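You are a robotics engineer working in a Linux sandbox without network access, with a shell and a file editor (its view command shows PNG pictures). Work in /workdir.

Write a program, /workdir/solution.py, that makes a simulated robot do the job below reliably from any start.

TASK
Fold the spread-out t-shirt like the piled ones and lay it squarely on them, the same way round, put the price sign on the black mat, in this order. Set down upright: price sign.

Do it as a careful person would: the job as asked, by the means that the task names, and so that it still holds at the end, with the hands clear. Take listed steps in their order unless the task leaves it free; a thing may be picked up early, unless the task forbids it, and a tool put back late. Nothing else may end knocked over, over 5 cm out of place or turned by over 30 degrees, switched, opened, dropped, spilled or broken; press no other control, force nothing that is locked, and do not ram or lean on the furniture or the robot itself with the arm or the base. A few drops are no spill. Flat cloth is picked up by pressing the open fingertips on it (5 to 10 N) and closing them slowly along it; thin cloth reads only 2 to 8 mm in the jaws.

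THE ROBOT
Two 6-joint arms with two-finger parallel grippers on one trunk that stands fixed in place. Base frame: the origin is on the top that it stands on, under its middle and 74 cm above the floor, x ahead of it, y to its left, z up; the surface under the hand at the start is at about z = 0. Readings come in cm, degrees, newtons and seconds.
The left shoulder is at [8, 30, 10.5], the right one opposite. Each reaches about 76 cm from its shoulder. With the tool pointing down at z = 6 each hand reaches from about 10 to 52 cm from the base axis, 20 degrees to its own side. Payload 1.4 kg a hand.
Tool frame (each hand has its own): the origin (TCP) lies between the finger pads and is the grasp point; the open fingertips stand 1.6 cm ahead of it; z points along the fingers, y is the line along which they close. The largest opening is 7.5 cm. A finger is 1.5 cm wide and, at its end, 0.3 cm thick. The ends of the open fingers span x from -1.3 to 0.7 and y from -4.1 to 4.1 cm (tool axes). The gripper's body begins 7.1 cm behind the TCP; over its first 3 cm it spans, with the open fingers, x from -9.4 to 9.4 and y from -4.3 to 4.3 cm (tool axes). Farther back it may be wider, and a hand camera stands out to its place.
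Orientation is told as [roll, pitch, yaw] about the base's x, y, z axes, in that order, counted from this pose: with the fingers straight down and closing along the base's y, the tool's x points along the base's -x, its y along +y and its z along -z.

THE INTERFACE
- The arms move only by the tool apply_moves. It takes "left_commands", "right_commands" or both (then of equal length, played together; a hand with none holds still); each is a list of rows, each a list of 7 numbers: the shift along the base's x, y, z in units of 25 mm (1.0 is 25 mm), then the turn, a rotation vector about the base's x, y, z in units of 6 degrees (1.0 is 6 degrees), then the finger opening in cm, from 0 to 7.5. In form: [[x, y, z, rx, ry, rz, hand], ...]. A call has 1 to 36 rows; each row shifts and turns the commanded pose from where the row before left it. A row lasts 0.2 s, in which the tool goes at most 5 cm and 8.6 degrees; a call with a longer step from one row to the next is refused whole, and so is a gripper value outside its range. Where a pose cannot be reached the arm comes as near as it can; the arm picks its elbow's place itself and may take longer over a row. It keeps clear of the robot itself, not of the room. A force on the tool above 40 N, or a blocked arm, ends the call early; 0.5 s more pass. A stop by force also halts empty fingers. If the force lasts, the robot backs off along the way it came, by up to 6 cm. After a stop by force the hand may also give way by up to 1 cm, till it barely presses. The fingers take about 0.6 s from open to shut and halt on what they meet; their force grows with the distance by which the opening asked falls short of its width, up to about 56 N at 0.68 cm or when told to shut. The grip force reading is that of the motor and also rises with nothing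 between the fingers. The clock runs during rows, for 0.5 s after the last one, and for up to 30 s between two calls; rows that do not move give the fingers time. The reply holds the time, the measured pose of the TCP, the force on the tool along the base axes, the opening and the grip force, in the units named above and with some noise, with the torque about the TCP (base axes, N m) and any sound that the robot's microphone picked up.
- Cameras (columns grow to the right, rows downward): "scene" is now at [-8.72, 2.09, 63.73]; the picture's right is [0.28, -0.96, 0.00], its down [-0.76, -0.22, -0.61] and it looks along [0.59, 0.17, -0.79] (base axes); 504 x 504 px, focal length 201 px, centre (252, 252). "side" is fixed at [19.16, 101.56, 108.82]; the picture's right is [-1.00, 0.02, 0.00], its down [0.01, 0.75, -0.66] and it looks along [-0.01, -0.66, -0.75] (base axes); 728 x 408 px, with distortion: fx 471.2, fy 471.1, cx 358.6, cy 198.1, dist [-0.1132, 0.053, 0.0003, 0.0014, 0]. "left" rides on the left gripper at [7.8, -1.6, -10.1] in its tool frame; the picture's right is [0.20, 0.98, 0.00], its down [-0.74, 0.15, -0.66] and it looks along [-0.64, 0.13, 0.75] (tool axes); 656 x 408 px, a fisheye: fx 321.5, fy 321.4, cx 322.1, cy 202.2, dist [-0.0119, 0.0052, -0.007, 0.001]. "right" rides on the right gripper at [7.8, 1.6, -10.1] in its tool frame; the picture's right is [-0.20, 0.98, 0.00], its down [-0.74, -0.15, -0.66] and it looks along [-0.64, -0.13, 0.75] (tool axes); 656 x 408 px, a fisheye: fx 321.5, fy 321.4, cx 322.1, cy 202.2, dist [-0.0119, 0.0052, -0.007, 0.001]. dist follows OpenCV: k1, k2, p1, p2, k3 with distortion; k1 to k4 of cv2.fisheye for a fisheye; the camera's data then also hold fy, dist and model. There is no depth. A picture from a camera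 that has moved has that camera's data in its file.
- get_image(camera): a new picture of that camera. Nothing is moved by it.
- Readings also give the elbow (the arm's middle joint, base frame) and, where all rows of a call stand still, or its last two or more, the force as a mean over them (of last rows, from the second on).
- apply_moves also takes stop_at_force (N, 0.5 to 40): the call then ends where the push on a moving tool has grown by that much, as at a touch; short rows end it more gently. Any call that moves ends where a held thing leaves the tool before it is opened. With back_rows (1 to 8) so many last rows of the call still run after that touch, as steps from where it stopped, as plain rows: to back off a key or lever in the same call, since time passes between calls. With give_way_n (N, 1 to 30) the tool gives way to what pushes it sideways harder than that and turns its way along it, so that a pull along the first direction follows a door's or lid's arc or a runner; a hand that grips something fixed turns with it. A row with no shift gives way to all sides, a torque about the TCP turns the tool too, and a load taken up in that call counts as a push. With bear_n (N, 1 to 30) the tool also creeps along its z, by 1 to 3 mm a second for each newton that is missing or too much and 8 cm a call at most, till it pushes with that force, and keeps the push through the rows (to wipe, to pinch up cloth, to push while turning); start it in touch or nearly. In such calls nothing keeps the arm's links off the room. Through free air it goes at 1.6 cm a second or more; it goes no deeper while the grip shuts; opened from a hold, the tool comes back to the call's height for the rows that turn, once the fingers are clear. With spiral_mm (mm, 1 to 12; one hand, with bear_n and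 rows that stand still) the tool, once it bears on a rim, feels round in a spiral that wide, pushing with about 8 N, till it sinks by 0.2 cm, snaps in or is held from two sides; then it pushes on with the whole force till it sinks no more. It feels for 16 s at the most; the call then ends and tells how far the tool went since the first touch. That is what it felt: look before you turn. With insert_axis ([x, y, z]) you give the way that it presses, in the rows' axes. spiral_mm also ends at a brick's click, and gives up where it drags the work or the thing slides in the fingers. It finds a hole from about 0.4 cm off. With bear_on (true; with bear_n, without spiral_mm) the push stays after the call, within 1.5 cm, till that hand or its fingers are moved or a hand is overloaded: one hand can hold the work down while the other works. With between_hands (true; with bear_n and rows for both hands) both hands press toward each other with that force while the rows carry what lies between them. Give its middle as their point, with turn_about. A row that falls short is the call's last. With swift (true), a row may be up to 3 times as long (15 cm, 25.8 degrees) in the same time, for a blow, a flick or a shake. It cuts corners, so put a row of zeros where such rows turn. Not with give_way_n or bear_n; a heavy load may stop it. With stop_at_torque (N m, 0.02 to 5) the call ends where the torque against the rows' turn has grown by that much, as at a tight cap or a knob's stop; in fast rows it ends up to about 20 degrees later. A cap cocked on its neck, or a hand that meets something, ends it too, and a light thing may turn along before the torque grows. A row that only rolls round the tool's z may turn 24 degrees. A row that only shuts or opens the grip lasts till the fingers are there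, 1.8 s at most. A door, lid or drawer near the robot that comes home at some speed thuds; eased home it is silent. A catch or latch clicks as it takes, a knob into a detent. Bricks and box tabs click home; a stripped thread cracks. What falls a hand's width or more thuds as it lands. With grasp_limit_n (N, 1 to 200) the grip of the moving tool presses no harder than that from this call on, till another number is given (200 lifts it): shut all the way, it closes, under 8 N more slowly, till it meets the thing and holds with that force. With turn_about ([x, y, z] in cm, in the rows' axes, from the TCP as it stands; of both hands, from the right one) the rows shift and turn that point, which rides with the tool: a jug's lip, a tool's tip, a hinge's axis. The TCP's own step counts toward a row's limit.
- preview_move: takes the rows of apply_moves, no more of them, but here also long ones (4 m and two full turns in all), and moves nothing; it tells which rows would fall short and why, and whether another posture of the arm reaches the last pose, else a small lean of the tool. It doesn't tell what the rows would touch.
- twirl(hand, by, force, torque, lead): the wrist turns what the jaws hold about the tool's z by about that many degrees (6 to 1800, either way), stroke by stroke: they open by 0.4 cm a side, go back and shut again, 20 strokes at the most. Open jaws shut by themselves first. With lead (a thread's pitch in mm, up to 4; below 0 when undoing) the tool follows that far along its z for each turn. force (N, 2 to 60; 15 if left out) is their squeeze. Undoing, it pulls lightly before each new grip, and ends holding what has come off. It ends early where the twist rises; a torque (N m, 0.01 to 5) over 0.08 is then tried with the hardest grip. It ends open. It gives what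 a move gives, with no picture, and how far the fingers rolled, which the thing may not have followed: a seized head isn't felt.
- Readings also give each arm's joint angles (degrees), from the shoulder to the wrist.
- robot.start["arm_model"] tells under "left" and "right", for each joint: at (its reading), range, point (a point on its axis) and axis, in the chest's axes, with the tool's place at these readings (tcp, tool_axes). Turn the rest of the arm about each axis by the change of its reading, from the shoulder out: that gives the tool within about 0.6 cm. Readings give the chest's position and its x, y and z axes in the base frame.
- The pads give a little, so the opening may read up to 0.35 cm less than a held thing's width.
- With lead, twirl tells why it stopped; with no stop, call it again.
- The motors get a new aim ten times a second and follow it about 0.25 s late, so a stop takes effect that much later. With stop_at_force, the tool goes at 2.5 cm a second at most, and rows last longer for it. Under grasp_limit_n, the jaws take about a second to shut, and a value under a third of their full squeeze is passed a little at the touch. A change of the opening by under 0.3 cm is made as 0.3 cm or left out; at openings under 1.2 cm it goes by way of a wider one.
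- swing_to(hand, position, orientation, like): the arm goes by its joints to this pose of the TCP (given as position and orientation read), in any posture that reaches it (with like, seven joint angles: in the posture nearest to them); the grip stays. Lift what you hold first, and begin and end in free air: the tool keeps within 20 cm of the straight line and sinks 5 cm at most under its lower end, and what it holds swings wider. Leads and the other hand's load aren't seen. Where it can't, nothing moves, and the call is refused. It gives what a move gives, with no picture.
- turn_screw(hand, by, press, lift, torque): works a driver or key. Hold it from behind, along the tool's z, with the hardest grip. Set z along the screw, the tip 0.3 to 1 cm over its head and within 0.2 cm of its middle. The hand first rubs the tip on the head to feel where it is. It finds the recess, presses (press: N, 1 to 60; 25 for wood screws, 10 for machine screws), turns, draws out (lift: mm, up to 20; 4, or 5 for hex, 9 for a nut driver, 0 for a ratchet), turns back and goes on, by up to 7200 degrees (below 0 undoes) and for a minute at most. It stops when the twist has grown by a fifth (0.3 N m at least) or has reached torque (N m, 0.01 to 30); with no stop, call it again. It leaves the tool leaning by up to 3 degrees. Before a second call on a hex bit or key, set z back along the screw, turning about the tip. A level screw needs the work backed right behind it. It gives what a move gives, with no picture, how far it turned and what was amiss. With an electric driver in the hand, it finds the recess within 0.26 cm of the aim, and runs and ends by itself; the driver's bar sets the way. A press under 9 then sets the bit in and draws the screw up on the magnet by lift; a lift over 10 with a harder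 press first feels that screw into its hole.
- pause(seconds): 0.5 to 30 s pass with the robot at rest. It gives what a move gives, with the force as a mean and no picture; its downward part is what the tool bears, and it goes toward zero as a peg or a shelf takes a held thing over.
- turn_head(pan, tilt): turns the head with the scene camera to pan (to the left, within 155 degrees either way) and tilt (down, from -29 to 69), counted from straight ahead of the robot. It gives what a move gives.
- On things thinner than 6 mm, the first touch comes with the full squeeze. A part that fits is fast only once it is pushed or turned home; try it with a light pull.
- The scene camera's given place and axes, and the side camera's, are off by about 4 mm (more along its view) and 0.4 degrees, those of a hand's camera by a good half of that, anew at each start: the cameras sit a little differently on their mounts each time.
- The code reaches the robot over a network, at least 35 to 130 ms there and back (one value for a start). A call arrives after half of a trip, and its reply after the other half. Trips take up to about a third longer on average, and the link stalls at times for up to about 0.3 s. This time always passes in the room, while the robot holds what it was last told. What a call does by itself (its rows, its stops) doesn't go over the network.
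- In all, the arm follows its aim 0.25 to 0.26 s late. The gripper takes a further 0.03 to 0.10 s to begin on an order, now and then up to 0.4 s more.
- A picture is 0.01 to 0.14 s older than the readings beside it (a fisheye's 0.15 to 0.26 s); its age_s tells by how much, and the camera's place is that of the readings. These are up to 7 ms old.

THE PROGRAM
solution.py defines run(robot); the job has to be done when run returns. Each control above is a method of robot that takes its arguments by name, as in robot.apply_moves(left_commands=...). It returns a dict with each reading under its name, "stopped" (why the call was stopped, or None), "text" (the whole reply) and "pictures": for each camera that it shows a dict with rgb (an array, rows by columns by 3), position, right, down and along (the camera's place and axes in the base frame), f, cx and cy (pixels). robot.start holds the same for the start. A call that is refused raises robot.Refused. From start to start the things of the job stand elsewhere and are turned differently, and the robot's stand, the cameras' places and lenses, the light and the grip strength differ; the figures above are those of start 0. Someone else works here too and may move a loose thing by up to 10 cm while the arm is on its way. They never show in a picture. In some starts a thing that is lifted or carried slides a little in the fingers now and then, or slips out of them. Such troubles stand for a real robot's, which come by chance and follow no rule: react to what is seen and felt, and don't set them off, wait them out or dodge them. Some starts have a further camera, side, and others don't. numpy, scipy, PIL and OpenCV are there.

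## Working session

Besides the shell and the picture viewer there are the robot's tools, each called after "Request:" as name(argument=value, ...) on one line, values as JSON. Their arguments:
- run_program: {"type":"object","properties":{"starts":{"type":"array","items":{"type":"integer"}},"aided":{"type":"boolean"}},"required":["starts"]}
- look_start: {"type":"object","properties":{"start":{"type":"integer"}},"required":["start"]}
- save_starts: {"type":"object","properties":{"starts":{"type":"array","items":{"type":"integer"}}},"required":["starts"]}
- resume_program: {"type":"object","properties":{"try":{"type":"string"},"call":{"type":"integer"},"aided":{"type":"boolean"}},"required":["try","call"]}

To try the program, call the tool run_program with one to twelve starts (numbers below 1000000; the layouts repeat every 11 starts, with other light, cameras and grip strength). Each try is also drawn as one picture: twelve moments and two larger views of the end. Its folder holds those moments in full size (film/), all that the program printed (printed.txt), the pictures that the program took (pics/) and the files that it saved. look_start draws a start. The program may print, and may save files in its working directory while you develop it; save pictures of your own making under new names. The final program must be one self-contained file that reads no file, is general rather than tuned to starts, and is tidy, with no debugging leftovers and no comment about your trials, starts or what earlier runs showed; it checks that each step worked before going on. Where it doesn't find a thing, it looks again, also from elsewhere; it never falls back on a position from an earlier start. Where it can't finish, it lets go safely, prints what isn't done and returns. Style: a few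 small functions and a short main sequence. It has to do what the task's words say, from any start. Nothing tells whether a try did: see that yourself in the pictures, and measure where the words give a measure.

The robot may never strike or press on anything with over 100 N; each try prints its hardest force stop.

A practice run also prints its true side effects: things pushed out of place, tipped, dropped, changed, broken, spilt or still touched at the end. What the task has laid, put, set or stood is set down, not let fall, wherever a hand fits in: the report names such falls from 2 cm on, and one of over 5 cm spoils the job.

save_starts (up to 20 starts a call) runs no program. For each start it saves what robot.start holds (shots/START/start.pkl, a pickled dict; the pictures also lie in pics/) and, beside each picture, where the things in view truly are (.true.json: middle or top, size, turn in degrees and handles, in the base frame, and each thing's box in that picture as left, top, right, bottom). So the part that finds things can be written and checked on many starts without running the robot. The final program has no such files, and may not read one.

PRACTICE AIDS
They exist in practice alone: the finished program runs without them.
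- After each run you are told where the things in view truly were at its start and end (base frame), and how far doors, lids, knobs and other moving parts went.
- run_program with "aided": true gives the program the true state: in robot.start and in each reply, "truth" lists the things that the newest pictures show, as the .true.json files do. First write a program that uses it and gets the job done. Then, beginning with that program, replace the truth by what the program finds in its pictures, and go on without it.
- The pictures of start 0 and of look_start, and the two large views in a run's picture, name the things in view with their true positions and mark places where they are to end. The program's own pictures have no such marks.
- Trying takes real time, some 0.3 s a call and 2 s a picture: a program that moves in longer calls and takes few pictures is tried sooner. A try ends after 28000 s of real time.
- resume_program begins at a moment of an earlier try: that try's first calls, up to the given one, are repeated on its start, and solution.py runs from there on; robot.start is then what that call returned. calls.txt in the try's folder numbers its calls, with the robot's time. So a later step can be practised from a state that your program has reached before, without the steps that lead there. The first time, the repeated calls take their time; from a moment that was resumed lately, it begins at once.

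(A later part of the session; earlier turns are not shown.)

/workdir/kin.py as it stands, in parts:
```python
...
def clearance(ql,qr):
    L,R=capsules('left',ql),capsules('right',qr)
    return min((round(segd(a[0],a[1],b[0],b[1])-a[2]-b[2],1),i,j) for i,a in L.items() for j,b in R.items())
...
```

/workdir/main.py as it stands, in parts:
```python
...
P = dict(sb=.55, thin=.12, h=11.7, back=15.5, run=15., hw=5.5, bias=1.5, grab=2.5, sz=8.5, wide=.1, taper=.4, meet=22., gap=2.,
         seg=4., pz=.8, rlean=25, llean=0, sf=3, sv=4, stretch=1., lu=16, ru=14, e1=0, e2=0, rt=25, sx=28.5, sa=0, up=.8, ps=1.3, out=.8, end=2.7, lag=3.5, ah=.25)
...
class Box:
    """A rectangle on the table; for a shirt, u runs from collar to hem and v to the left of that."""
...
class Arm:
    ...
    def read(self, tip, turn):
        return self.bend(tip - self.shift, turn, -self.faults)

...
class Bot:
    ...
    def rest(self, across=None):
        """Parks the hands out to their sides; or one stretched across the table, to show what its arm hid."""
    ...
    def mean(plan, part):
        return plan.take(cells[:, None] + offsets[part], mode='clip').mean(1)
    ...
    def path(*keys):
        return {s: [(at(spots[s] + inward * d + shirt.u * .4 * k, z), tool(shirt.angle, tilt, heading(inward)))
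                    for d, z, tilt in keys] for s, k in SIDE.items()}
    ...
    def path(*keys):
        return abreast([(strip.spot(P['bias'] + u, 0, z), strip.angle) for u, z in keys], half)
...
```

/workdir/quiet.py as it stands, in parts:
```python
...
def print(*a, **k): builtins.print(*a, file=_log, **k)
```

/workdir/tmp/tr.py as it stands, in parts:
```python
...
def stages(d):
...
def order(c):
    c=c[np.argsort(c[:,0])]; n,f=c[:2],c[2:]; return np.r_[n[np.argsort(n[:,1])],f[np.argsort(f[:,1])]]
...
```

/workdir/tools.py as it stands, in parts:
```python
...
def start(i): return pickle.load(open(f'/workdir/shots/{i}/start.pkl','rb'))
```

```bash
cd /workdir && cat > tmp/dr.py <<'E'
import sys; sys.path.insert(0,'tmp')
from tr import *
rows=[]
for r in sys.argv[1:]:
    for d in sorted(glob.glob(f'runs/{r}_start*')):
        txt=open(d+'/log.txt').read(); S=stages(d)
        if 'return_pile' not in S: continue
        R=S['return_pile']; F=sorted(R['F'],key=lambda f:-f[2])
        if len(F)<2: continue
        top,low=F
        L=[l for l in txt.split('\n') if re.match(r'#\d+ \d+s stack<stack',l)]
        z=[[float(p.split()[2]) for p in re.findall(r'\|. \[([^\]]*)\]',l)] for l in L]
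        tz=[[float(p.split()[2]) for p in re.findall(r'\|. \[([^\]]*)\]',l)] for l in txt.split('\n') if re.match(r'#\d+ \d+s pinch<pinch_across<tuck_hem',l)][-1]
        a=np.radians(top[3]-90); U=np.array([np.cos(a),np.sin(a)]); V=np.array([-U[1],U[0]])
        c=order(R['c'])[:,:2]-top[:2]; n=R['neck'][:2]-top[:2]
        pl=S['fetch_pile']['seen']; st=S['stack']['seen']
        print(d[5:].ljust(12),'shift %.1f'%(top[0]-low[0]-1.1),'z',z,'table',tz,'mid u %.1f v near %.1f far %.1f'%((c@U).mean(),(c@V)[:2].mean(),(c@V)[2:].mean()),'len %.1f'%((c@U)[2:].mean()-(c@U)[:2].mean()),'neck',n@U.round(1).T,'packet %.1f'%S['tuck_hem']['seen'][3],'pile',pl[[0,2]])
        rows.append([top[0]-low[0]-1.1,(c@U).mean(),(c@V)[:2].mean(),(c@V)[2:].mean(),n@U,n@V,(c@U)[2:].mean(),(c@V)[1]-(c@V)[0],(c@V)[3]-(c@V)[2]])
    print(np.mean(rows,0).round(2),np.std(rows,0).round(2)); rows=[]
E
python3 tmp/dr.py 037 038 | cut -c1-220
```

```text
037_start33  shift -0.3 z [[7.9, 7.6], [6.9, 6.6]] table [0.8, 1.1] mid u 0.7 v near -0.4 far 1.1 len 20.5 neck -11.46 packet 23.0 pile [47.4 -2.1]
037_start35  shift -0.4 z [[7.8, 7.4], [6.8, 6.7]] table [0.8, 1.6] mid u 1.0 v near 0.4 far 1.0 len 20.5 neck -10.369999999999997 packet 22.6 pile [47.5 -3.5]
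037_start38  shift -0.4 z [[8.1, 8.3], [6.9, 6.5]] table [0.8, 1.1] mid u 0.6 v near 1.7 far 1.3 len 19.7 neck -11.200000000000003 packet 22.0 pile [47.  -2.3]
037_start40  shift 0.4 z [[8.0, 7.8], [7.1, 7.1]] table [1.2, 1.2] mid u -1.0 v near 1.5 far 1.4 len 19.5 neck -12.089999999999998 packet 23.9 pile [47.5 -4.4]
037_start41  shift -0.1 z [[7.9, 7.6], [7.0, 6.6]] table [0.6, 1.5] mid u 0.0 v near 0.6 far 1.8 len 20.1 neck -11.400000000000002 packet 21.8 pile [47.1 -0.7]
037_start42  shift -0.2 z [[7.8, 7.3], [6.7, 5.9]] table [0.5, 0.6] mid u -0.0 v near 0.5 far 0.9 len 20.8 neck -11.800000000000004 packet 23.3 pile [48.6 -0.7]
037_start43  shift 0.0 z [[8.0, 7.1], [7.0, 6.1]] table [0.8, 0.7] mid u 0.1 v near 1.5 far 1.2 len 20.3 neck -11.249999999999996 packet 23.3 pile [46.9 -1.6]
037_start44  shift 0.5 z [[8.2, 8.2], [7.1, 7.1]] table [1.2, 0.4] mid u -0.8 v near 0.5 far 0.8 len 22.2 neck -12.350000000000001 packet 23.4 pile [49.1 -3.6]
037_start46  shift -0.2 z [[8.0, 7.6], [7.1, 5.8]] table [1.4, 0.7] mid u 0.3 v near 0.3 far 0.6 len 18.8 neck -10.899999999999999 packet 22.2 pile [46.6 -4.6]
037_start47  shift 0.0 z [[7.9, 8.4], [6.9, 6.8]] table [1.1, 0.8] mid u 0.6 v near 0.4 far 0.8 len 20.6 neck -11.2 packet 23.6 pile [45.5  1.8]
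037_start48  shift 0.8 z [[7.9, 7.4], [6.8, 6.3]] table [0.9, 0.5] mid u -0.8 v near 1.3 far 0.1 len 20.9 neck -12.27 packet 23.2 pile [48.5 -4.3]
[  0.    0.1   0.8   1.  -11.5   1.2  10.2  19.8  17. ] [0.4 0.7 0.6 0.4 0.5 1.  0.7 1.4 0.5]
038_start14  shift 0.2 z [[8.0, 7.5], [7.1, 7.0]] table [1.0, 1.0] mid u 0.3 v near 1.0 far 0.8 len 19.6 neck -10.700000000000003 packet 22.9 pile [47.3 -3.1]
038_start19  shift 0.1 z [[7.9, 7.4], [6.9, 6.3]] table [1.1, 0.9] mid u 0.2 v near 0.5 far 0.4 len 20.0 neck -11.099999999999998 packet 22.8 pile [46.9 -2.9]
038_start2   shift 0.0 z [[8.0, 8.6], [7.0, 7.0]] table [0.9, 1.2] mid u 0.5 v near 2.2 far 1.4 len 19.9 neck -11.100000000000001 packet 22.7 pile [46.4 -1.5]
038_start25  shift 0.6 z [[8.2, 8.5], [7.2, 7.5]] table [1.0, 0.8] mid u 0.8 v near -0.5 far 1.1 len 20.1 neck -10.200000000000003 packet 23.2 pile [46.8 -2.3]
038_start3   shift 0.3 z [[8.0, 7.4], [7.0, 6.4]] table [0.9, 0.7] mid u 0.2 v near 0.8 far 0.8 len 19.8 neck -11.0 packet 22.9 pile [47.9 -2.1]
038_start36  shift 0.5 z [[8.0, 7.5], [7.2, 7.0]] table [1.2, 1.5] mid u 0.9 v near -0.8 far 1.4 len 20.8 neck -10.750000000000004 packet 23.9 pile [48.6 -2.9]
038_start41  shift 0.7 z [[7.7, 7.2], [7.0, 6.7]] table [0.7, 1.6] mid u -1.0 v near 0.6 far 0.5 len 20.8 neck -11.900000000000006 packet 22.8 pile [47.1 -2.1]
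038_start42  shift 1.2 z [[8.0, 8.1], [7.0, 6.4]] table [0.5, 0.6] mid u -1.4 v near 0.3 far 0.8 len 20.2 neck -12.0 packet 23.0 pile [47.3 -2.2]
038_start47  shift 2.4 z [[7.9, 7.7], [7.0, 6.1]] table [1.1, 0.9] mid u -2.1 v near 1.2 far -0.0 len 20.2 neck -11.899999999999999 packet 23.4 pile [47.3 -2.8]
038_start5   shift -0.3 z [[7.9, 7.7], [6.9, 6.2]] table [1.3, 1.1] mid u 0.4 v near -0.6 far 1.3 len 19.9 neck -10.720000000000002 packet 22.7 pile [46.5 -3.7]
038_start58  shift 0.3 z [[8.1, 8.0], [6.9, 6.5]] table [0.8, 0.4] mid u 0.2 v near 1.2 far 1.0 len 20.3 neck -11.0 packet 23.6 pile [48.4 -2.2]
038_start6   shift 0.7 z [[8.0, 7.9], [7.2, 6.4]] table [0.8, 1.0] mid u -0.3 v near 1.2 far 1.0 len 20.5 neck -11.400000000000006 packet 23.6 pile [47.9 -1.7]
[  0.6  -0.1   0.6   0.9 -11.1   0.8  10.   18.8  16.8] [0.7 0.9 0.8 0.4 0.6 1.1 0.9 0.8 0.5]
```

```bash
cd /workdir && ls runs/038_start25 runs/038_start25/film; python3 -c "
from PIL import Image
im=Image.open('runs/038_start25/film.png'); print(im.size)"
```

```text
runs/038_start25:
calls.txt
film
film.png
log.txt
pics
printed.txt
solution.py

runs/038_start25/film:
00_0s.png
01_22s.png
02_44s.png
03_70s.png
04_105s.png
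05_144s.png
06_175s.png
07_213s.png
08_267s.png
09_349s.png
10_395s.png
11_447s.png
(1280, 1000)
```

View /workdir/runs/038_start25/film.png

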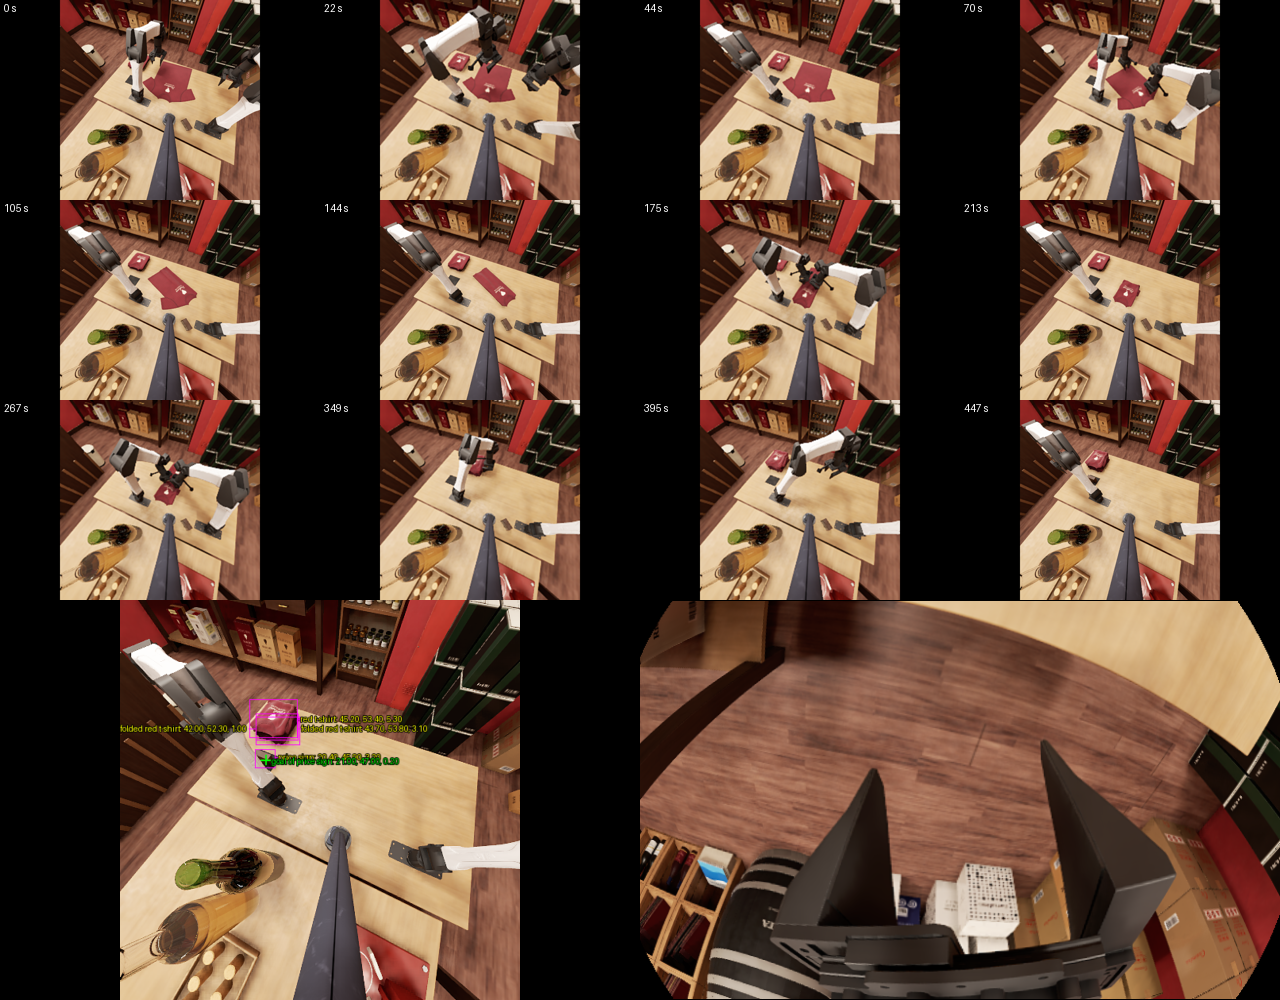

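```bash
cd /workdir && cat > tmp/top.py <<'E'
import sys,glob,cv2,numpy as np
run=sys.argv[1]; rows=[]
for s in eval(sys.argv[2]):
    d=f'runs/{run}_start{s}'
    ps=[p for p in sorted(glob.glob(d+'/pics/*.png')) if not p.split('/')[-1].startswith('000') and 'scene' not in p]
    n=-1; sel=[]; who=''
    for l in open(d+'/log.txt'):
        if l.startswith('#') and ' pic ' in l and 'scene' not in l:
            n+=1
            if 'close_up' in who: sel.append(ps[n])
        elif l.startswith('#') and ' pic ' not in l: who=l.split()[2]
    im=cv2.resize(cv2.imread(sel[2])[30:300,160:480],None,fx=1.05,fy=1.05,interpolation=cv2.INTER_CUBIC)
    cv2.putText(im,str(s),(5,20),0,.7,(0,255,255),2); rows.append(im)
cv2.imwrite("tmp/z.png",np.vstack([np.hstack(rows[i:i+4]) for i in range(0,len(rows),4)]))
E
python3 tmp/top.py 038 "[36,47,41,42,19,3,2,5,6,58,25,14]"
```

```text
(no output)
```

View /workdir/tmp/z.png

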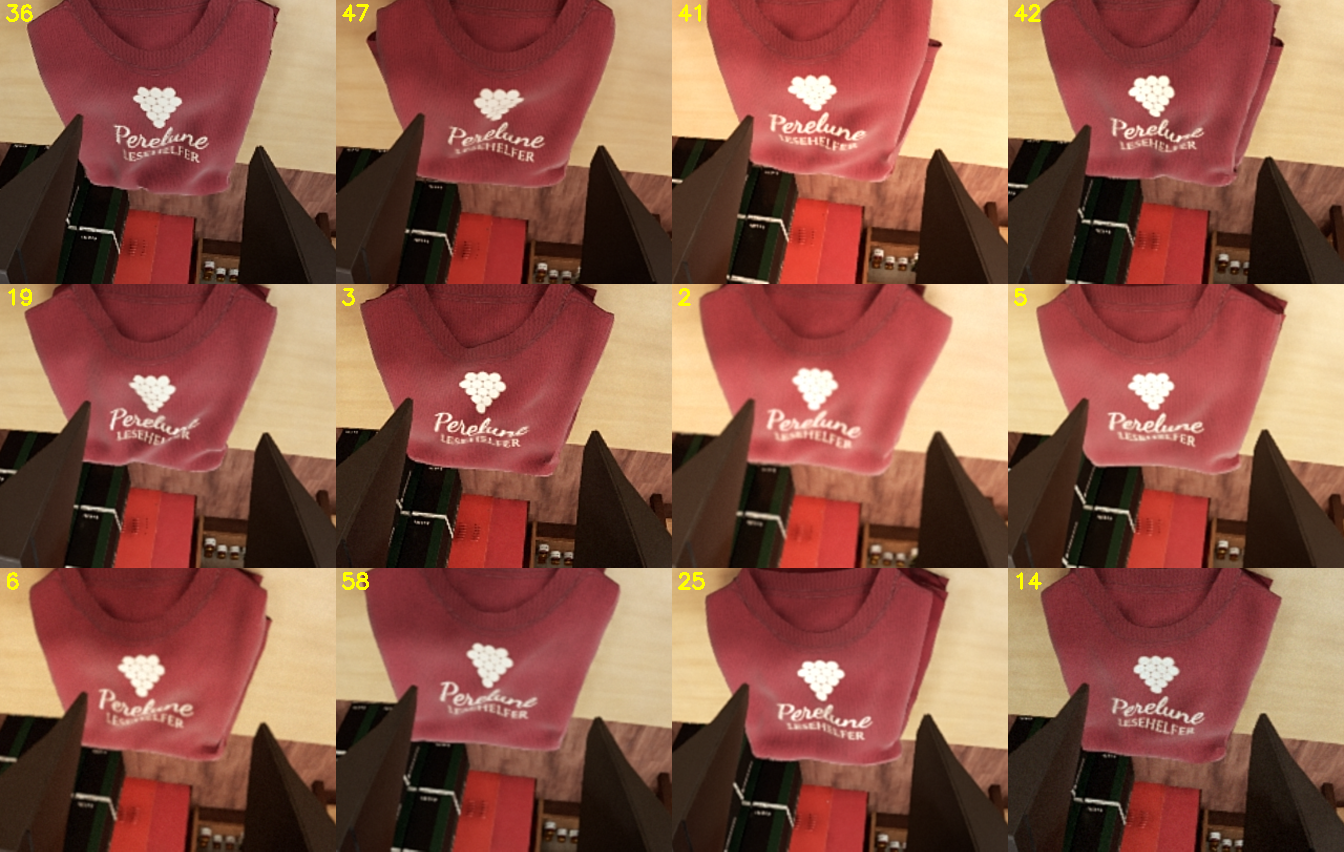

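```bash
cd /workdir && grep -B12 -A8 "arm was blocked" runs/038_start5/log.txt | grep -v "T fold" | cut -c1-420; echo; grep -B8 -A22 "STOP None" runs/038_start42/log.txt | grep -v " T " | cut -c1-230; grep -l "arm was blocked" runs/03[3-8]_*/log.txt; grep -c "held thing left" runs/03[5-8]_*/log.txt | grep -v ":0"
```

```text
#73 141s slide<bring |l [39.4 22.7  1.4] k1 t1 F[1 2 2] g6.03 |r [26.1 -4.6  1.4] k2 t25 F[ 1 -1  7] g5.97
#74 143s touch<slide<bring |l [40.2 22.6  1. ] k-1 t1 F[1 0 6] g6.03 |r [26.1 -4.6  1.4] k2 t25 F[ 0 -1  4] g5.97
#75 145s touch<slide<bring |l [40.2 22.6  1. ] k-1 t1 F[0 0 5] g6.03 |r [26.2 -4.4  1.4] k1 t25 F[ 1 -1  5] g5.97
#76 147s slide<bring |l [45.4  9.2  1. ] k-0 t1 F[-9  5  3] g6.03 |r [13.9 11.1  1.6] k-1 t26 F[ 1 -6  3] g6.00
#77 149s draw_back<slide<bring |l [41.2 11.2  8.7] k-1 t3 F[ 7 -3  3] g6.03 |r [13.3  7.7 10.2] k-2 t28 F[2 5 2] g5.97
#78 154s rest<look<look |l [14.9 57.7 14. ] k0 t3 F[2 6 2] g6.03 |r [ 19.2 -55.   14.7] k-0 t1 F[-2  4 -4] g5.97
#81 pic scene
    T shirt [[50.3, -0.8, 0.4], [50.8, 17.7, 1.4], [10.1, 21.0, 1.6], [9.9, 2.4, 0.3]] 2.6 own [[51.2, 3.9, 0.2], [50.3, 13.5, 0.2], [16.0, 8.4, 0.5], [18.5, 16.4, 0.1]] neck [9.1, 11.4, 0.2]
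    T price  [1.6, -12.9, 3.0] -110.0 0
  SEEN the shirt <[29.2 10.6] a=-4.7 42.9x17.2>
#82 161s slide<bring |l [44.8 16.4 11.2] k-3 t8 F[ 9 -1  2] g6.03 |r [22.5  5.2 11.2] k1 t17 F[ 1 -2 -2] g5.97 STOP stopped in row 21 (left hand): the arm was blocked (arm near the other arm); the commanded pose is now the measured one time_s: 160.6 left_position: [44.61, 16.23, 12.06] left_orientation: [-3.6, -5.2, 3.8] left_wrist_force: [9.2, -1.2, 2.2] left_wrist_torque: [-0.17, 0.01, 0.07] left_opening: 6.03 left
#83 162s touch<slide<bring |l [44.4 16.6  9.6] k-3 t7 F[ 8 -3  2] g6.03 |r [22.3  4.8  9.9] k2 t16 F[2 3 2] g5.97
#84 164s touch<slide<bring |l [44.3 16.6  7.8] k-3 t7 F[ 9 -2  2] g6.03 |r [22.3  4.8  8.2] k2 t16 F[2 2 2] g5.97
#85 166s touch<slide<bring |l [44.4 16.6  6.1] k-3 t7 F[ 8 -2  1] g6.03 |r [22.3  4.9  6.7] k1 t16 F[1 2 2] g5.97
#86 168s touch<slide<bring |l [44.4 16.6  4.6] k-3 t8 F[ 8 -2  1] g6.03 |r [22.3  4.9  5.4] k1 t17 F[ 0 -1  3] g5.97
#87 170s slide<bring |l [45.1 10.7  2.3] k-1 t1 F[-2  1  0] g6.03 |r [14.   9.5  1.7] k-1 t25 F[1 5 3] g5.97
#88 172s draw_back<slide<bring |l [40.6 12.6 10.6] k-2 t3 F[ 4 -2  2] g6.03 |r [13.2  5.  11.1] k-1 t25 F[2 4 2] g5.97
#89 177s rest<look<look |l [14.8 57.9 15.4] k0 t4 F[1 1 1] g6.03 |r [ 19.2 -55.8  15.7] k-0 t0 F[-3  6 -4] g5.97
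#92 pic scene

  sign <[  3.5 -15.5] a=168.0 0.0x0.0> 1.22
  SEEN the upright sign <[  3.5 -15.5] a=168.0 0.0x0.0>
#191 350s rest<move_sign |l [14.8 57.5 14.9] k0 t2 F[0 0 0] g7.49 |r [ 19.4 -55.8  13.9] k-0 t1 F[ 2 -3  0] g7.49
  GRIP right [  3.7 -14.6   3.5] 0 0
#226 358s take_sign<move_sign |r [  3.3 -14.7  13.3] k-3 t3 F[1 2 2] g7.49
#227 360s take_sign<move_sign |r [  3.4 -14.9   7.6] k-0 t1 F[-1  0  3] g7.49
#229 pic right
  sign <[  2.8 -16. ] a=165.0 0.0x0.0> 1.45
#230 363s take_sign<move_sign |r [  3.6 -15.2   4. ] k-1 t1 F[-2  0  3] g7.49 STOP None time_s: 363.3 left_position: [16.25, 57.51, 16.75] left_orientation: [1.1, -2.6, 72.5] left_wrist_force: [0.8, 0.7, -0.2] left_wrist_torque: [
#231 365s take_sign<move_sign |r [  3.6 -15.2   4. ] k-1 t1 F[-2 -1  3] g3.15
#232 369s carry_sign<move_sign |r [20.1  8.4  6.6] k-1 t1 F[-3 -8 -4] g3.15
#233 371s carry_sign<move_sign |r [20.1  8.   5.4] k-0 t0 F[-1  1  1] g3.15
#234 372s touch<carry_sign<move_sign |r [20.1  8.2  3.7] k-0 t1 F[-1  0  2] g3.15
#235 374s touch<carry_sign<move_sign |r [20.1  8.2  3.7] k-0 t1 F[0 4 6] g3.15
#236 376s move_sign |r [20.2  8.3 12.6] k-5 t7 F[ 0  1 -2] g7.49
#237 382s rest<look<look |l [35.5  0.2 15.5] k0 t14 F[-5  6 -5] g7.49 |r [ 19.4 -55.7  14.6] k-0 t2 F[-1  2 -1] g7.49
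#240 pic scene
  sign <[20.   8.5] a=117.0 0.0x0.0> 1.44
  SEEN the upright sign <[20.   8.5] a=117.0 0.0x0.0>
#241 389s rest<move_sign |l [14.9 57.7 14.9] k0 t2 F[1 2 2] g7.49 |r [ 19.5 -55.7  14.6] k-0 t2 F[-3  4 -3] g7.49
  GRIP left [20.   8.5  2. ] 0 0
#243 394s take_sign<move_sign |l [19.6  8.7 14.2] k-1 t1 F[-3  5 -5] g7.49
#244 395s take_sign<move_sign |l [19.7  8.4  8.8] k-1 t1 F[ 0 -1  2] g7.49
#246 pic left
  sign <[20.2  8.5] a=120.0 0.0x0.0> 1.14
#247 400s take_sign<move_sign |l [20.1  8.3  2.1] k-0 t1 F[-1  0  2] g7.49
#248 402s take_sign<move_sign |l [20.2  8.3  2.1] k-0 t1 F[-1 -1  3] g3.15
#249 408s carry_sign<move_sign |l [19.6 46.9  5.1] k1 t1 F[ 2  2 -1] g3.15
#250 409s carry_sign<move_sign |l [19.5 46.7  3.7] k0 t0 F[ 0 -1  1] g3.15
runs/033_start7/log.txt
runs/037_start36/log.txt
runs/038_start5/log.txt
runs/035_start27/log.txt:1
runs/035_start30/log.txt:1
runs/037_start38/log.txt:1
runs/037_start44/log.txt:1
runs/037_start47/log.txt:1
runs/038_start2/log.txt:1
runs/038_start25/log.txt:1
runs/038_start42/log.txt:1
runs/038_start58/log.txt:1
```

```bash
cd /workdir && grep -B3 -A1 "arm was blocked" runs/033_start7/log.txt runs/037_start36/log.txt | grep -v "T fold" | cut -c1-300; cat fake.py; for r in 035 037 038; do for d in runs/${r}_*; do echo -n "$(grep -c 's draw_back<slide' $d/log.txt) "; done; echo; done; grep -h -A8 "draw_back<slide" runs/03[578]*/log.txt | grep SEEN | awk '{print $4,$5,$6,$7,$8}' | grep -E "a=-?[0-9]\." | tr '\n' ';'
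```

```text
runs/033_start7/log.txt-    T price  [2.7, -16.4, 3.0] 53.0 0
runs/033_start7/log.txt-  SEEN the shirt <[14. 11.] a=-70.0 20.3x12.3>
runs/033_start7/log.txt:#76 154s slide<bring |l [45.   9.7 13.5] k-6 t15 F[0 0 0] g5.98 |r [14.4 11.  12.9] k-2 t26 F[1 1 0] g6.03 STOP stopped in row 2 (left hand): the arm was blocked (arm near the other arm); the commanded pose is now the measured one time_s: 154.0 left_position: [44.88, 9.39, 14
runs/033_start7/log.txt-#77 155s touch<slide<bring |l [44.9  9.7 12. ] k-6 t14 F[ 7 -3  3] g5.98 |r [14.4 10.8 11.9] k-2 t26 F[1 3 3] g6.03
runs/033_start7/log.txt:#78 157s slide<bring |l [41.8  7.6 11.1] k-4 t12 F[-3  2 -4] g5.98 |r [13.2 12.8 11.6] k-2 t26 F[0 6 3] g6.03 STOP stopped in row 4 (right hand): the arm was blocked; the commanded pose is now the measured one time_s: 156.7 left_position: [41.79, 7.29, 12.51] left_orientation
runs/033_start7/log.txt-#79 158s slide<bring |l [41.6  7.7  9. ] k-4 t11 F[ 3 -3  2] g5.98 |r [13.  12.   8.8] k-2 t24 F[0 5 1] g6.03
--
runs/033_start7/log.txt-    T price  [2.7, -16.4, 3.0] 53.0 0
runs/033_start7/log.txt-  SEEN the shirt <[42.9 57.2] a=27.9 26.5x13.0>
runs/033_start7/log.txt-Stopped: a hand has no smooth way to its goal. Not done: fold the shirt, lay it on the pile, put the sign on the mat.
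runs/033_start7/log.txt:#84 162s let_go |l [41.9  7.4  9.6] k-4 t12 F[0 0 0] g7.47 |r [13.1 12.5  9. ] k-2 t25 F[0 0 0] g7.50 STOP stopped in row 4 (left hand): the arm was blocked (arm near the other arm); the commanded pose is now the measured one time_s: 162.1 left_position: [41.92, 7.16, 11.01] 
runs/033_start7/log.txt:#85 163s rest |l [41.9  7.5  9.8] k-4 t12 F[ 1 -2  2] g7.47 |r [13.  12.4  9. ] k-2 t25 F[0 0 0] g7.50 STOP stopped in row 2 (left hand): the arm was blocked (arm near the other arm); the commanded pose is now the measured one time_s: 163.0 left_position: [41.88, 7.18, 11.18]
--
runs/037_start36/log.txt-  SEEN the shirt <[29.3 11. ] a=-4.8 43.6x17.4>
runs/037_start36/log.txt:#82 180s slide<bring |l [45.1 16.3 11.2] k-2 t5 F[ 7 -2  2] g5.96 |r [21.7  6.6 11.2] k1 t18 F[2 0 0] g5.99 STOP stopped in row 22 (left hand): the arm was blocked (arm near the other arm); the commanded pose is now the measured one time_s: 179.7 left_position: [44.12, 15.57
runs/037_start36/log.txt-#83 182s touch<slide<bring |l [44.7 16.4  9.2] k-2 t4 F[ 8 -3  3] g5.96 |r [21.5  6.1  9.7] k2 t17 F[2 2 3] g5.99
import numpy as np, json, glob
from kin import *
import kin
from tools import start
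def selfclear(side,q):
    C=capsules(side,q); y=30 if side=='left' else -30
    obs=dict(base=(np.array([6,y,0.]),np.array([6,y,10.]),5.),upper=C['upper'],mastfoot=(np.array([0,0,0.]),np.array([0,0,6.]),5.5),mast=(np.array([0,0,8.]),np.array([-12,0,45.]),2.5))
    return min((round(segd(C[i][0],C[i][1],b[0],b[1])-C[i][2]-b[2],1),i,j) for i in ('body','cam','fing','hand','motor') for j,b in obs.items())
def lowest(side,q):
    P,A=fk(side,q); x,y,z=A.T
    pts=[P-z*7.1+a*x*9.4+b*y*4.3 for a in(-1,1) for b in(-1,1)]+[P-z*10+x*10+b*y*2 for b in (-1,1)]
    return min(p[2] for p in pts)
class Fake:
    class Refused(Exception): pass
    def __init__(s,i,verbose=True):
        s.start=start(i); s.now=dict(s.start); s.t=0; s.thick=.3; s.verbose=verbose; s.worst=[]
        T={}
        for f in glob.glob(f'/workdir/shots/{i}/pics/*.true.json'):
            for t in json.load(open(f))['things']: T[t['name']+str(t.get('centre'))]=t
        s.start['truth']=list(T.values())
        s.P={k:np.array(s.start[k+'_position'],float) for k in('left','right')}; s.A={k:ori(*s.start[k+'_orientation']) for k in s.P}
        s.q={k:np.array(s.start[k+'_joint angles']) for k in s.P}
    def apply_moves(s,left_commands=None,right_commands=None,**o):
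        cm={k:v for k,v in(('left',left_commands),('right',right_commands)) if v}
        n=len(next(iter(cm.values()))); assert n<=36 and all(len(v)==n for v in cm.values())
        err=(0,);cl=(99,);sc=(99,);lo=99
        for i in range(n):
            for k,v in cm.items():
                r=np.array(v[i]); assert np.linalg.norm(r[:3])<=2.001*(3 if o.get('swift') else 1) and np.linalg.norm(r[3:6])*6<=24.01 and 0<=r[6]<=7.5,r
                s.P[k]=s.P[k]+r[:3]*2.5; s.A[k]=Rot.from_rotvec(np.radians(r[3:6]*6)).as_matrix()@s.A[k]
                if r[:6].any():
                    s.q[k],e=ik(k,s.P[k],s.A[k],s.q[k]); err=max(err,(round(e,1),k,i)); sc=min(sc,selfclear(k,s.q[k])+(k,i)); lo=min(lo,lowest(k,s.q[k]))
                s.now[k+'_opening']=max(r[6],s.thick); s.now[k+'_grasp_force']=50 if r[6]<.1 else 0
            cl=min(cl,clearance(s.q['left'],s.q['right'])+(i,))
        s.t+=n*.2+.6
        bad=err[0]>.25 or cl[0]<4 or sc[0]<3.5 or lo<1.5
        if s.verbose or bad: print('   ','!!!' if bad else 'ok ',n,'rows err',*err,'| arms',*cl,'| self',*sc,'| low %.1f'%lo)
        for k in s.P:
            s.now[k+'_position']=list(s.P[k]); s.now[k+'_orientation']=list(Rot.from_matrix(s.A[k]@kin.DOWN).as_euler('xyz',degrees=True)); s.now[k+'_joint angles']=list(s.q[k])
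        s.now['time_s']=s.t; s.now['text']=''; s.now['stopped']=None
        return dict(s.now)
    def get_image(s,camera): return {'pictures':{camera:s.start['pictures'][camera]}}
    def turn_head(s,**k): return dict(s.now)
    def pause(s,**k): return dict(s.now)
    def preview_move(s,**k): return {'text':''}
2 2 2 2 2 2 2 2 2 2 2 2 
2 2 3 2 2 2 2 2 2 3 2 2 
2 2 2 2 2 2 2 2 2 3 2 2 
<[29.5 10.4] a=-2.1 42.8x17.5> ;<[29.2 10.6] a=-4.2 42.8x16.6> ;<[30. 9.9] a=-1.2 42.9x16.9> ;<[29.4 10.4] a=-1.9 44.2x18.2> ;<[29.6 10.2] a=-2.5 42.8x16.9> ;<[29.2 10.4] a=-2.8 43.1x16.9> ;<[30.1 9.8] a=-3.4 42.6x16.6> ;<[29.8 10.1] a=-3.4 43.7x17.2> ;<[29.3 10.2] a=-3.0 44.1x17.3> ;<[29.6 9.9] a=-2.4 43.5x16.9> ;<[29.7 10.2] a=-1.6 43.1x17.0> ;<[29.9 10.2] a=-2.6 42.9x17.0> ;<[29.5 10. ] a=-2.0 43.4x17.4>;<[29.8 9.9] a=-2.8 43.1x16.7> ;<[29.3 11. ] a=-4.8 43.6x17.4>;<[29.3 10.9] a=-4.1 43.5x17.4> ;<[29.3 10.5] a=-2.3 42.7x17.5> ;<[29.6 10.5] a=-4.4 44.2x16.6> ;<[29.4 10.4] a=-0.8 42.0x16.8> ;<[29.9 10.2] a=-1.2 43.1x17.0> ;<[29.6 9.8] a=-2.4 42.7x17.2> ;<[29.9 10.1] a=-3.8 43.1x16.0> ;<[29.5 10.1] a=-4.6 43.6x17.1> ;<[29.6 10.5] a=-3.5 43.9x17.3> ;<[29.5 10.4] a=-3.9 43.3x17.8> ;<[29.6 10.1] a=-3.7 42.7x16.3> ;<[29.7 10. ] a=-2.4 43.1x16.7>;<[29.4 10.3] a=-2.2 42.6x16.3> ;<[29.6 9.9] a=-2.7 43.8x16.7> ;<[30. 9.9] a=-2.8 42.4x16.7> ;<[29.7 10.9] a=-4.5 43.9x17.0> ;<[29.6 10.5] a=-2.1 43.2x15.9> ;<[29.6 10.2] a=-2.3 43.2x16.8> ;<[29.4 10.5] a=-3.2 43.5x17.1> ;<[29.2 10.6] a=-4.7 42.9x17.2> ;<[29.2 10.5] a=-4.4 42.8x17.2> ;<[29.7 9.9] a=-3.1 43.2x16.8> ;<[29.7 10.6] a=-2.7 43.5x17.1> ;
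```

```bash
cd /workdir && sed -n 1,200p kin.py | grep -n -A22 "def capsules" ; cat > tmp/sl.py <<'E'
import sys; sys.path.insert(0,'.')
import numpy as np, fake, kin
src=open('main.py').read()+open('model.txt').read()
G={'__name__':'sol'}; exec(compile(src,'sol','exec'),G); Box=G['Box']
np.set_printoptions(precision=1,suppress=True,linewidth=200)
class F(fake.Fake):
    def apply_moves(s,**k):
        n=len(next(v for kk,v in k.items() if 'commands' in kk))
        for i in range(n):
            r=super().apply_moves(**{kk:[v[i]] for kk,v in k.items() if 'commands' in kk})
            c=kin.clearance(s.q['left'],s.q['right'])
            if c[0]<7: print(i,s.P['left'],s.P['right'],c)
        print('--')
        return r
fake.print=lambda *a: None
R=F(36,False); R.start.setdefault('arm_model',G['MODEL']); bot=G['Bot'](R)
bot.touch=lambda h: bot.aim.update({s:(G['at'](bot.aim[s][0],.4),bot.aim[s][1]) for s in h})
bot.rest()
G['slide'](bot,Box(*eval(sys.argv[1])),Box((28.5,10),3),{'left': (16, 0, 0, 0), 'right': (-14, 0, 90, 25)},1.)
E
python3 tmp/sl.py "(29.2,10.6),-4.7"
```

```text
28:def capsules(side,q):
29-    P,A,p=fk(side,q,True)
30-    rad=p[1]-p[0]; rad[2]=0; rad/=np.linalg.norm(rad); lat=np.array([-rad[1],rad[0],0])
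31-    f=p[4]-p[3]; f/=np.linalg.norm(f); n=np.cross(f,lat)
32-    top=p[3]+n*5.8+f*1.5
33-    d5=p[5]-p[6]; w=p[5]-p[4]
34-    ax5=Rot.from_rotvec(-lat*np.radians(25.2)).apply(w)/np.linalg.norm(w)*0+np.cross(A[:,2],lat)*0
35-    # joint 5 axis lies in the arm's plane
36-    e=w/np.linalg.norm(w); ax5=Rot.from_rotvec(-lat*np.radians(62.0)).apply(e)
37-    x,y,z=A.T
38-    return dict(upper=(p[1],p[3],4.),elbow=(p[3],top,4.),fore=(top,p[4],3.8),wrist=(p[4],p[5]-ax5*4,3.8),motor=(p[5]-ax5*4,p[5]+ax5*4,3.5),
39-        hand=(p[5]-ax5*4,P-z*9,3.3),body=(P-z*8.6-x*6,P-z*8.6-x*1.5,3.5),cam=(P-z*11,P-z*10.1+x*7.8,1.8),fing=(P-z*6,P,2.))
40-def segd(a,b,c,d):
41-    t=np.linspace(0,1,12)[:,None]; A=a+(b-a)*t; B=c+(d-c)*t
42-    return np.linalg.norm(A[:,None]-B[None],axis=2).min()
43-def clearance(ql,qr):
44-    L,R=capsules('left',ql),capsules('right',qr)
45-    return min((round(segd(a[0],a[1],b[0],b[1])-a[2]-b[2],1),i,j) for i,a in L.items() for j,b in R.items())
46-def ikt(side,tip,R):
47-    A=R.as_matrix(); return ik(side,np.array(tip)-A[:,2]*1.6,A)
48-def check(l,r,tag=''):
49-    ql,el=ikt('left',*l); qr,er=ikt('right',*r)
50-    print(tag,'err %.1f %.1f'%(el,er),'clear',clearance(ql,qr),ql[[0,1,3,4,5,6]].round(),qr[[0,1,3,4,5,6]].round())
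--
18 [44.9 16.3 13.9] [21.8  4.9 13.8] (np.float64(6.6), 'fore', 'motor')
19 [44.9 12.9 13.7] [18.5  8.  13.6] (np.float64(3.3), 'elbow', 'motor')
20 [44.9  9.4 13.6] [15.2 11.1 13.5] (np.float64(1.9), 'elbow', 'motor')
21 [45.   9.4 10.1] [15.2 11.1 10. ] (np.float64(2.3), 'upper', 'motor')
22 [45.1  9.3  6.6] [15.2 11.1  6.5] (np.float64(2.1), 'upper', 'motor')
23 [45.1  9.3  2.6] [15.2 11.1  2.5] (np.float64(1.4), 'upper', 'motor')
--
0 [45.4  9.5  2.6] [14.7 10.8  2.5] (np.float64(2.1), 'upper', 'motor')
1 [45.5  9.7  2.6] [14.5 10.5  2.5] (np.float64(2.5), 'upper', 'motor')
2 [45.5  9.8  2.6] [14.3 10.2  2.5] (np.float64(3.0), 'upper', 'motor')
3 [45.6 10.1  2.6] [14.1  9.8  2.5] (np.float64(3.4), 'upper', 'motor')
4 [45.6 10.3  2.6] [14.   9.5  2.5] (np.float64(3.8), 'upper', 'motor')
5 [45.5 10.5  2.6] [13.8  9.2  2.5] (np.float64(4.2), 'upper', 'motor')
6 [45.5 10.7  2.6] [13.7  8.9  2.5] (np.float64(4.5), 'upper', 'motor')
7 [45.5 10.9  2.6] [13.6  8.5  2.5] (np.float64(4.9), 'upper', 'motor')
--
0 [45.5 10.9  5.6] [13.6  8.5  5.5] (np.float64(5.3), 'upper', 'motor')
1 [45.4 10.9  8.6] [13.6  8.5  8.5] (np.float64(5.9), 'upper', 'motor')
--
```

```bash
cd /workdir && python3 - <<'E'
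import re,glob,numpy as np
np.set_printoptions(precision=1,suppress=True,linewidth=200)
A=[];W=[];C=[];K=[]
for d in sorted(glob.glob('runs/03[578]_start*')):
    t=open(d+'/log.txt').read()
    m=re.findall(r'SEEN the shirt <\[ *(\S+) +(\S+) *\] a=(\S+) (\S+)x(\S+)>',t)
    m=np.array(m,float); A.append(m[0]); W.append([m[0,4],m[1,4],m[2,4],m[-2,4],m[-1,3],m[-2,3]])
    C+= [float(x) for x in re.findall(r'CAL .* (\S+)$',t,re.M)]
A=np.array(A);W=np.array(W)
print(A.mean(0),A.std(0),A.min(0),A.max(0)); print(W.mean(0),W.std(0),W.min(0),W.max(0)); print(np.round(np.sort(C),2).tolist())
E
grep -h "s pinch<pinch_across<stack" runs/038_start2/log.txt runs/038_start25/log.txt| cut -c1-330
```

```text
[31.7  8.2 61.5 43.5 32.4] [0.2 0.3 0.8 0.4 0.3] [31.3  7.6 60.2 42.9 31.9] [32.2  8.7 63.4 44.5 33.2]
[32.4 25.2 17.4 17.  23.1 43.2] [0.3 0.5 0.5 0.5 0.6 0.5] [31.9 24.  16.  15.9 21.8 42. ] [33.2 26.2 18.8 18.2 24.2 44.2]
[0.84, 0.84, 0.85, 0.87, 0.87, 0.88, 0.88, 0.88, 0.88, 0.88, 0.88, 0.88, 0.88, 0.88, 0.88, 0.88, 0.88, 0.88, 0.89, 0.89, 0.89, 0.89, 0.89, 0.89, 0.89, 0.89, 0.89, 0.9, 0.9, 0.9, 0.9, 0.9, 0.9, 0.9, 0.92, 0.92, 0.93, 0.93, 0.93, 0.94, 0.94, 0.94, 0.94, 0.95, 0.96, 0.96, 0.96, 0.96, 0.96, 0.96, 0.96, 0.96, 0.96, 0.97, 0.97, 0.97, 0.97, 0.97, 0.97, 0.98, 0.98, 0.98, 0.98, 0.98, 0.99, 0.99, 0.99, 0.99, 0.99, 1.0, 1.0, 1.0]
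#144 279s pinch<pinch_across<stack |l [29.7 17.2 11.3] k-2 t30 F[5 1 2] g7.49 |r [29.4  3.4 11.5] k-0 t17 F[-5 -5 -3] g2.48
#145 281s pinch<pinch_across<stack |l [29.3 17.   5. ] k-1 t31 F[-1  1  2] g4.49 |r [29.4  3.6  5. ] k-0 t17 F[1 0 2] g4.46
#146 282s pinch<pinch_across<stack |l [30.3 16.4  2.4] k-0 t31 F[0 1 2] g4.49 |r [29.8  4.2  2.5] k-1 t18 F[0 0 3] g4.49
#147 285s pinch<pinch_across<stack |l [30.5 16.2  1.6] k0 t32 F[1 3 9] g4.49 |r [29.8  4.4  2. ] k-1 t19 F[ 1 -2  8] g4.49
#148 292s pinch<pinch_across<stack |l [30.5 15.7  1.7] k0 t33 F[0 1 4] g1.35 |r [29.5  4.7  2. ] k-0 t20 F[-1 -2  3] g1.52 STOP stopped in row 6 (left hand): the held thing left the tool; the commanded pose is now the measured one time_s: 292.5 left_position: [30.5, 17.45, 2.98] left_orientation: [-1.9, -35.2, -87.1] left_wrist_
#149 298s pinch<pinch_across<stack |l [30.6 15.7  1.8] k1 t34 F[0 0 2] g0.66 |r [29.6  4.8  2.1] k-0 t20 F[0 0 2] g0.66
#122 249s pinch<pinch_across<stack |l [30.2 17.1 11.7] k-1 t30 F[2 0 2] g7.45 |r [28.8  3.1 11.4] k0 t17 F[-5 -6 -3] g2.52
#123 250s pinch<pinch_across<stack |l [29.9 17.   5.2] k-1 t31 F[0 1 1] g4.45 |r [28.9  3.2  5. ] k-0 t17 F[-1  0  2] g4.52
#124 251s pinch<pinch_across<stack |l [30.6 16.4  2.4] k0 t31 F[1 1 2] g4.45 |r [29.8  3.8  2.5] k-0 t18 F[-1  0  3] g4.52
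#125 254s pinch<pinch_across<stack |l [30.9 16.2  1.6] k1 t32 F[0 2 8] g4.45 |r [29.9  4.   1.6] k-1 t19 F[-2  0  8] g4.52
#126 267s pinch<pinch_across<stack |l [31.3 15.7  1.6] k2 t33 F[0 2 2] g2.01 |r [29.9  4.5  1.7] k-0 t20 F[0 0 2] g2.14 STOP stopped in row 5 (right hand): the held thing left the tool; the commanded pose is now the measured one time_s: 266.8 left_position: [31.45, 16.1, 2.97] left_orientation: [4.3, -33.8, -95.8] left_wrist_for
#127 269s pinch<pinch_across<stack |l [31.5 15.6  1.7] k2 t33 F[-1  1  1] g0.48 |r [30.   4.6  1.9] k-0 t21 F[-2 -2  2] g0.78
```

```bash
cd /workdir && grep -l "carry_sign" runs/*/log.txt | wc -l; grep -H "carry_sign" runs/*/log.txt | grep -E "STOP|g0\.|g1\." | cut -c1-260; echo; grep -H "T price" runs/*/log.txt | grep -vE " 0$" | cut -c1-120 | uniq | head; echo; for d in runs/03[3-8]_*; do echo -n "$(grep -c GRIP $d/log.txt)"; done; echo; grep -H "held thing left" runs/*/log.txt | grep -v "s pinch" | cut -c1-250
```

```text
108
runs/025_start4/log.txt:#22 32s carry_sign<move_sign |r [  7.5 -10.7   2.8] k-0 t2 F[0 0 2] g0.00
runs/025_start9/log.txt:#137 255s carry_sign<move_sign |r [  3.5 -14.5   3.7] k-3 t19 F[-1  2  0] g7.45 STOP stopped in row 6 (right hand): the arm was blocked; the commanded pose is now the measured one time_s: 254.7 left_position: [19.39, 55.34, 15.98] left_
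runs/025_start9/log.txt:#153 282s carry_sign<move_sign |r [  3.6 -13.5   3.8] k-2 t20 F[-2  0  0] g7.50 STOP stopped in row 6 (right hand): the arm was blocked; the commanded pose is now the measured one time_s: 282.1 left_position: [19.36, 55.32, 15.98] left_
runs/027_start17/log.txt:#98 100s carry_sign<move_sign<experiment |r [ -1.4 -21.9   3.5] k3 t4 F[-6 -2 -1] g3.15 STOP None time_s: 100.1 left_position: [15.14, 57.87, 15.98] left_orientation: [-1.9, -1.4, 74.6] left_wrist_force: [1.9, 5.3, 3.1] left_wrist_torq
runs/027_start17/log.txt:#99 101s carry_sign<move_sign<experiment |r [ -1.3 -21.9   3.5] k3 t4 F[-7 -2 -1] g3.15 STOP None time_s: 100.9 left_position: [15.14, 57.86, 15.98] left_orientation: [-1.9, -1.4, 74.6] left_wrist_force: [1.7, 5.0, 2.6] left_wrist_torq
runs/027_start17/log.txt:#100 102s touch<carry_sign<move_sign |r [ -1.3 -21.9   3.5] k3 t4 F[-5 -3 -1] g3.15 STOP None time_s: 101.8 left_position: [15.14, 57.86, 15.98] left_orientation: [-1.9, -1.4, 74.6] left_wrist_force: [1.7, 4.2, 1.8] left_wrist_torque: 
runs/027_start17/log.txt:#198 136s carry_sign<move_sign<experiment |r [ -0.7 -19.    5.7] k-4 t20 F[ 2  3 12] g7.50 STOP None time_s: 135.5 left_position: [15.12, 57.78, 16.02] left_orientation: [-2.0, -1.5, 74.7] left_wrist_force: [0.5, 3.0, 1.9] left_wrist_t
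runs/029_start6/log.txt:#109 75s carry_sign<move_sign<experiment |r [23.8 -0.1  6.6] k-1 t1 F[0 0 0] g0.00 STOP stopped in row 18 (right hand): the held thing left the tool; the commanded pose is now the measured one time_s: 74.8 left_position: [14.58, 57.58, 
runs/029_start9/log.txt:#56 69s carry_sign<move_sign<experiment |r [  5.7 -15.5   4.1] k-0 t20 F[-2 -1 -2] g3.15 STOP None time_s: 68.7 left_position: [14.47, 56.8, 16.3] left_orientation: [0.8, -1.6, 74.0] left_wrist_force: [-0.1, -0.2, -0.9] left_wrist_torqu
runs/033_start1/log.txt:#187 332s carry_sign<move_sign |l [  7.9 -12.3   3.5] k2 t34 F[-1 -6 -1] g3.15 STOP None time_s: 332.3 left_position: [8.69, -12.62, 4.05] left_orientation: [3.5, -33.9, -49.4] left_wrist_force: [-1.0, -6.1, -0.8] left_wrist_torque: [0.
runs/033_start1/log.txt:#189 334s touch<carry_sign<move_sign |l [  7.8 -12.4   3.5] k1 t34 F[-2 -7 -2] g3.15 STOP None time_s: 333.8 left_position: [8.61, -12.72, 4.01] left_orientation: [3.2, -33.9, -49.6] left_wrist_force: [-1.6, -6.8, -1.5] left_wrist_torqu
runs/034_start12/log.txt:#193 346s carry_sign<move_sign |l [  8.  -12.7   4.5] k1 t34 F[-2 -8  0] g3.15 STOP None time_s: 345.8 left_position: [9.53, -12.19, 5.86] left_orientation: [3.4, -33.9, -49.3] left_wrist_force: [-1.5, -8.0, 0.5] left_wrist_torque: [0.
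runs/034_start12/log.txt:#194 347s carry_sign<move_sign |l [  8.  -12.7   4.5] k1 t34 F[-1 -7  0] g3.15 STOP None time_s: 346.6 left_position: [9.52, -12.21, 5.86] left_orientation: [3.4, -33.9, -49.3] left_wrist_force: [-0.8, -7.3, -0.4] left_wrist_torque: [0
runs/034_start12/log.txt:#195 347s touch<carry_sign<move_sign |l [  8.  -12.7   4.5] k1 t34 F[-1 -7  0] g3.15 STOP None time_s: 347.4 left_position: [9.52, -12.21, 5.86] left_orientation: [3.4, -33.9, -49.3] left_wrist_force: [-1.4, -6.8, 0.3] left_wrist_torqu
runs/035_start23/log.txt:#201 362s carry_sign<move_sign |l [  9.1 -12.7   3.5] k1 t34 F[-2 -6  0] g3.15 STOP None time_s: 361.8 left_position: [7.94, -12.16, 4.78] left_orientation: [3.5, -33.9, -49.9] left_wrist_force: [-1.6, -6.5, 0.2] left_wrist_torque: [0.
runs/035_start23/log.txt:#202 363s carry_sign<move_sign |l [  9.1 -12.7   3.3] k1 t34 F[-2 -7 -1] g3.15 STOP None time_s: 362.6 left_position: [7.92, -12.15, 4.6] left_orientation: [3.4, -33.9, -50.0] left_wrist_force: [-1.7, -6.8, -0.8] left_wrist_torque: [0.
runs/035_start23/log.txt:#203 363s touch<carry_sign<move_sign |l [  9.1 -12.8   3.3] k1 t34 F[-1 -7  0] g3.15 STOP None time_s: 363.4 left_position: [7.91, -12.25, 4.59] left_orientation: [3.2, -34.1, -49.9] left_wrist_force: [-0.8, -7.4, -0.1] left_wrist_torq

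runs/025_start4/log.txt:    T price  [6.3, -8.2, 1.6] -142.0 90
runs/029_start6/log.txt:    T price  [24.0, -5.5, 1.9] -90.0 90
runs/032_start31/log.txt:    T price  [19.7, 9.4, 3.3] -60.0 1
runs/032_start9/log.txt:    T price  [20.4, 8.5, 3.3] -60.0 1

2322221120123112021313122123222222220220122232222122221221112
runs/007_start6/log.txt:      note: stopped in row 11 (right hand): the held thing left the tool; the commanded pose is now the measured one
runs/007_start6/log.txt:pinch 60s stopped in row 11 (right hand): the held thing left the tool; the commanded pose is now the measured one |l [31.8  7.8  1. ] F[0 1 2] g0.78 |r [41.8  1.   1. ] F[-1  0  2] g0.85
runs/029_start6/log.txt:#109 75s carry_sign<move_sign<experiment |r [23.8 -0.1  6.6] k-1 t1 F[0 0 0] g0.00 STOP stopped in row 18 (right hand): the held thing left the tool; the commanded pose is now the measured one time_s: 74.8 left_position: [14.5
```

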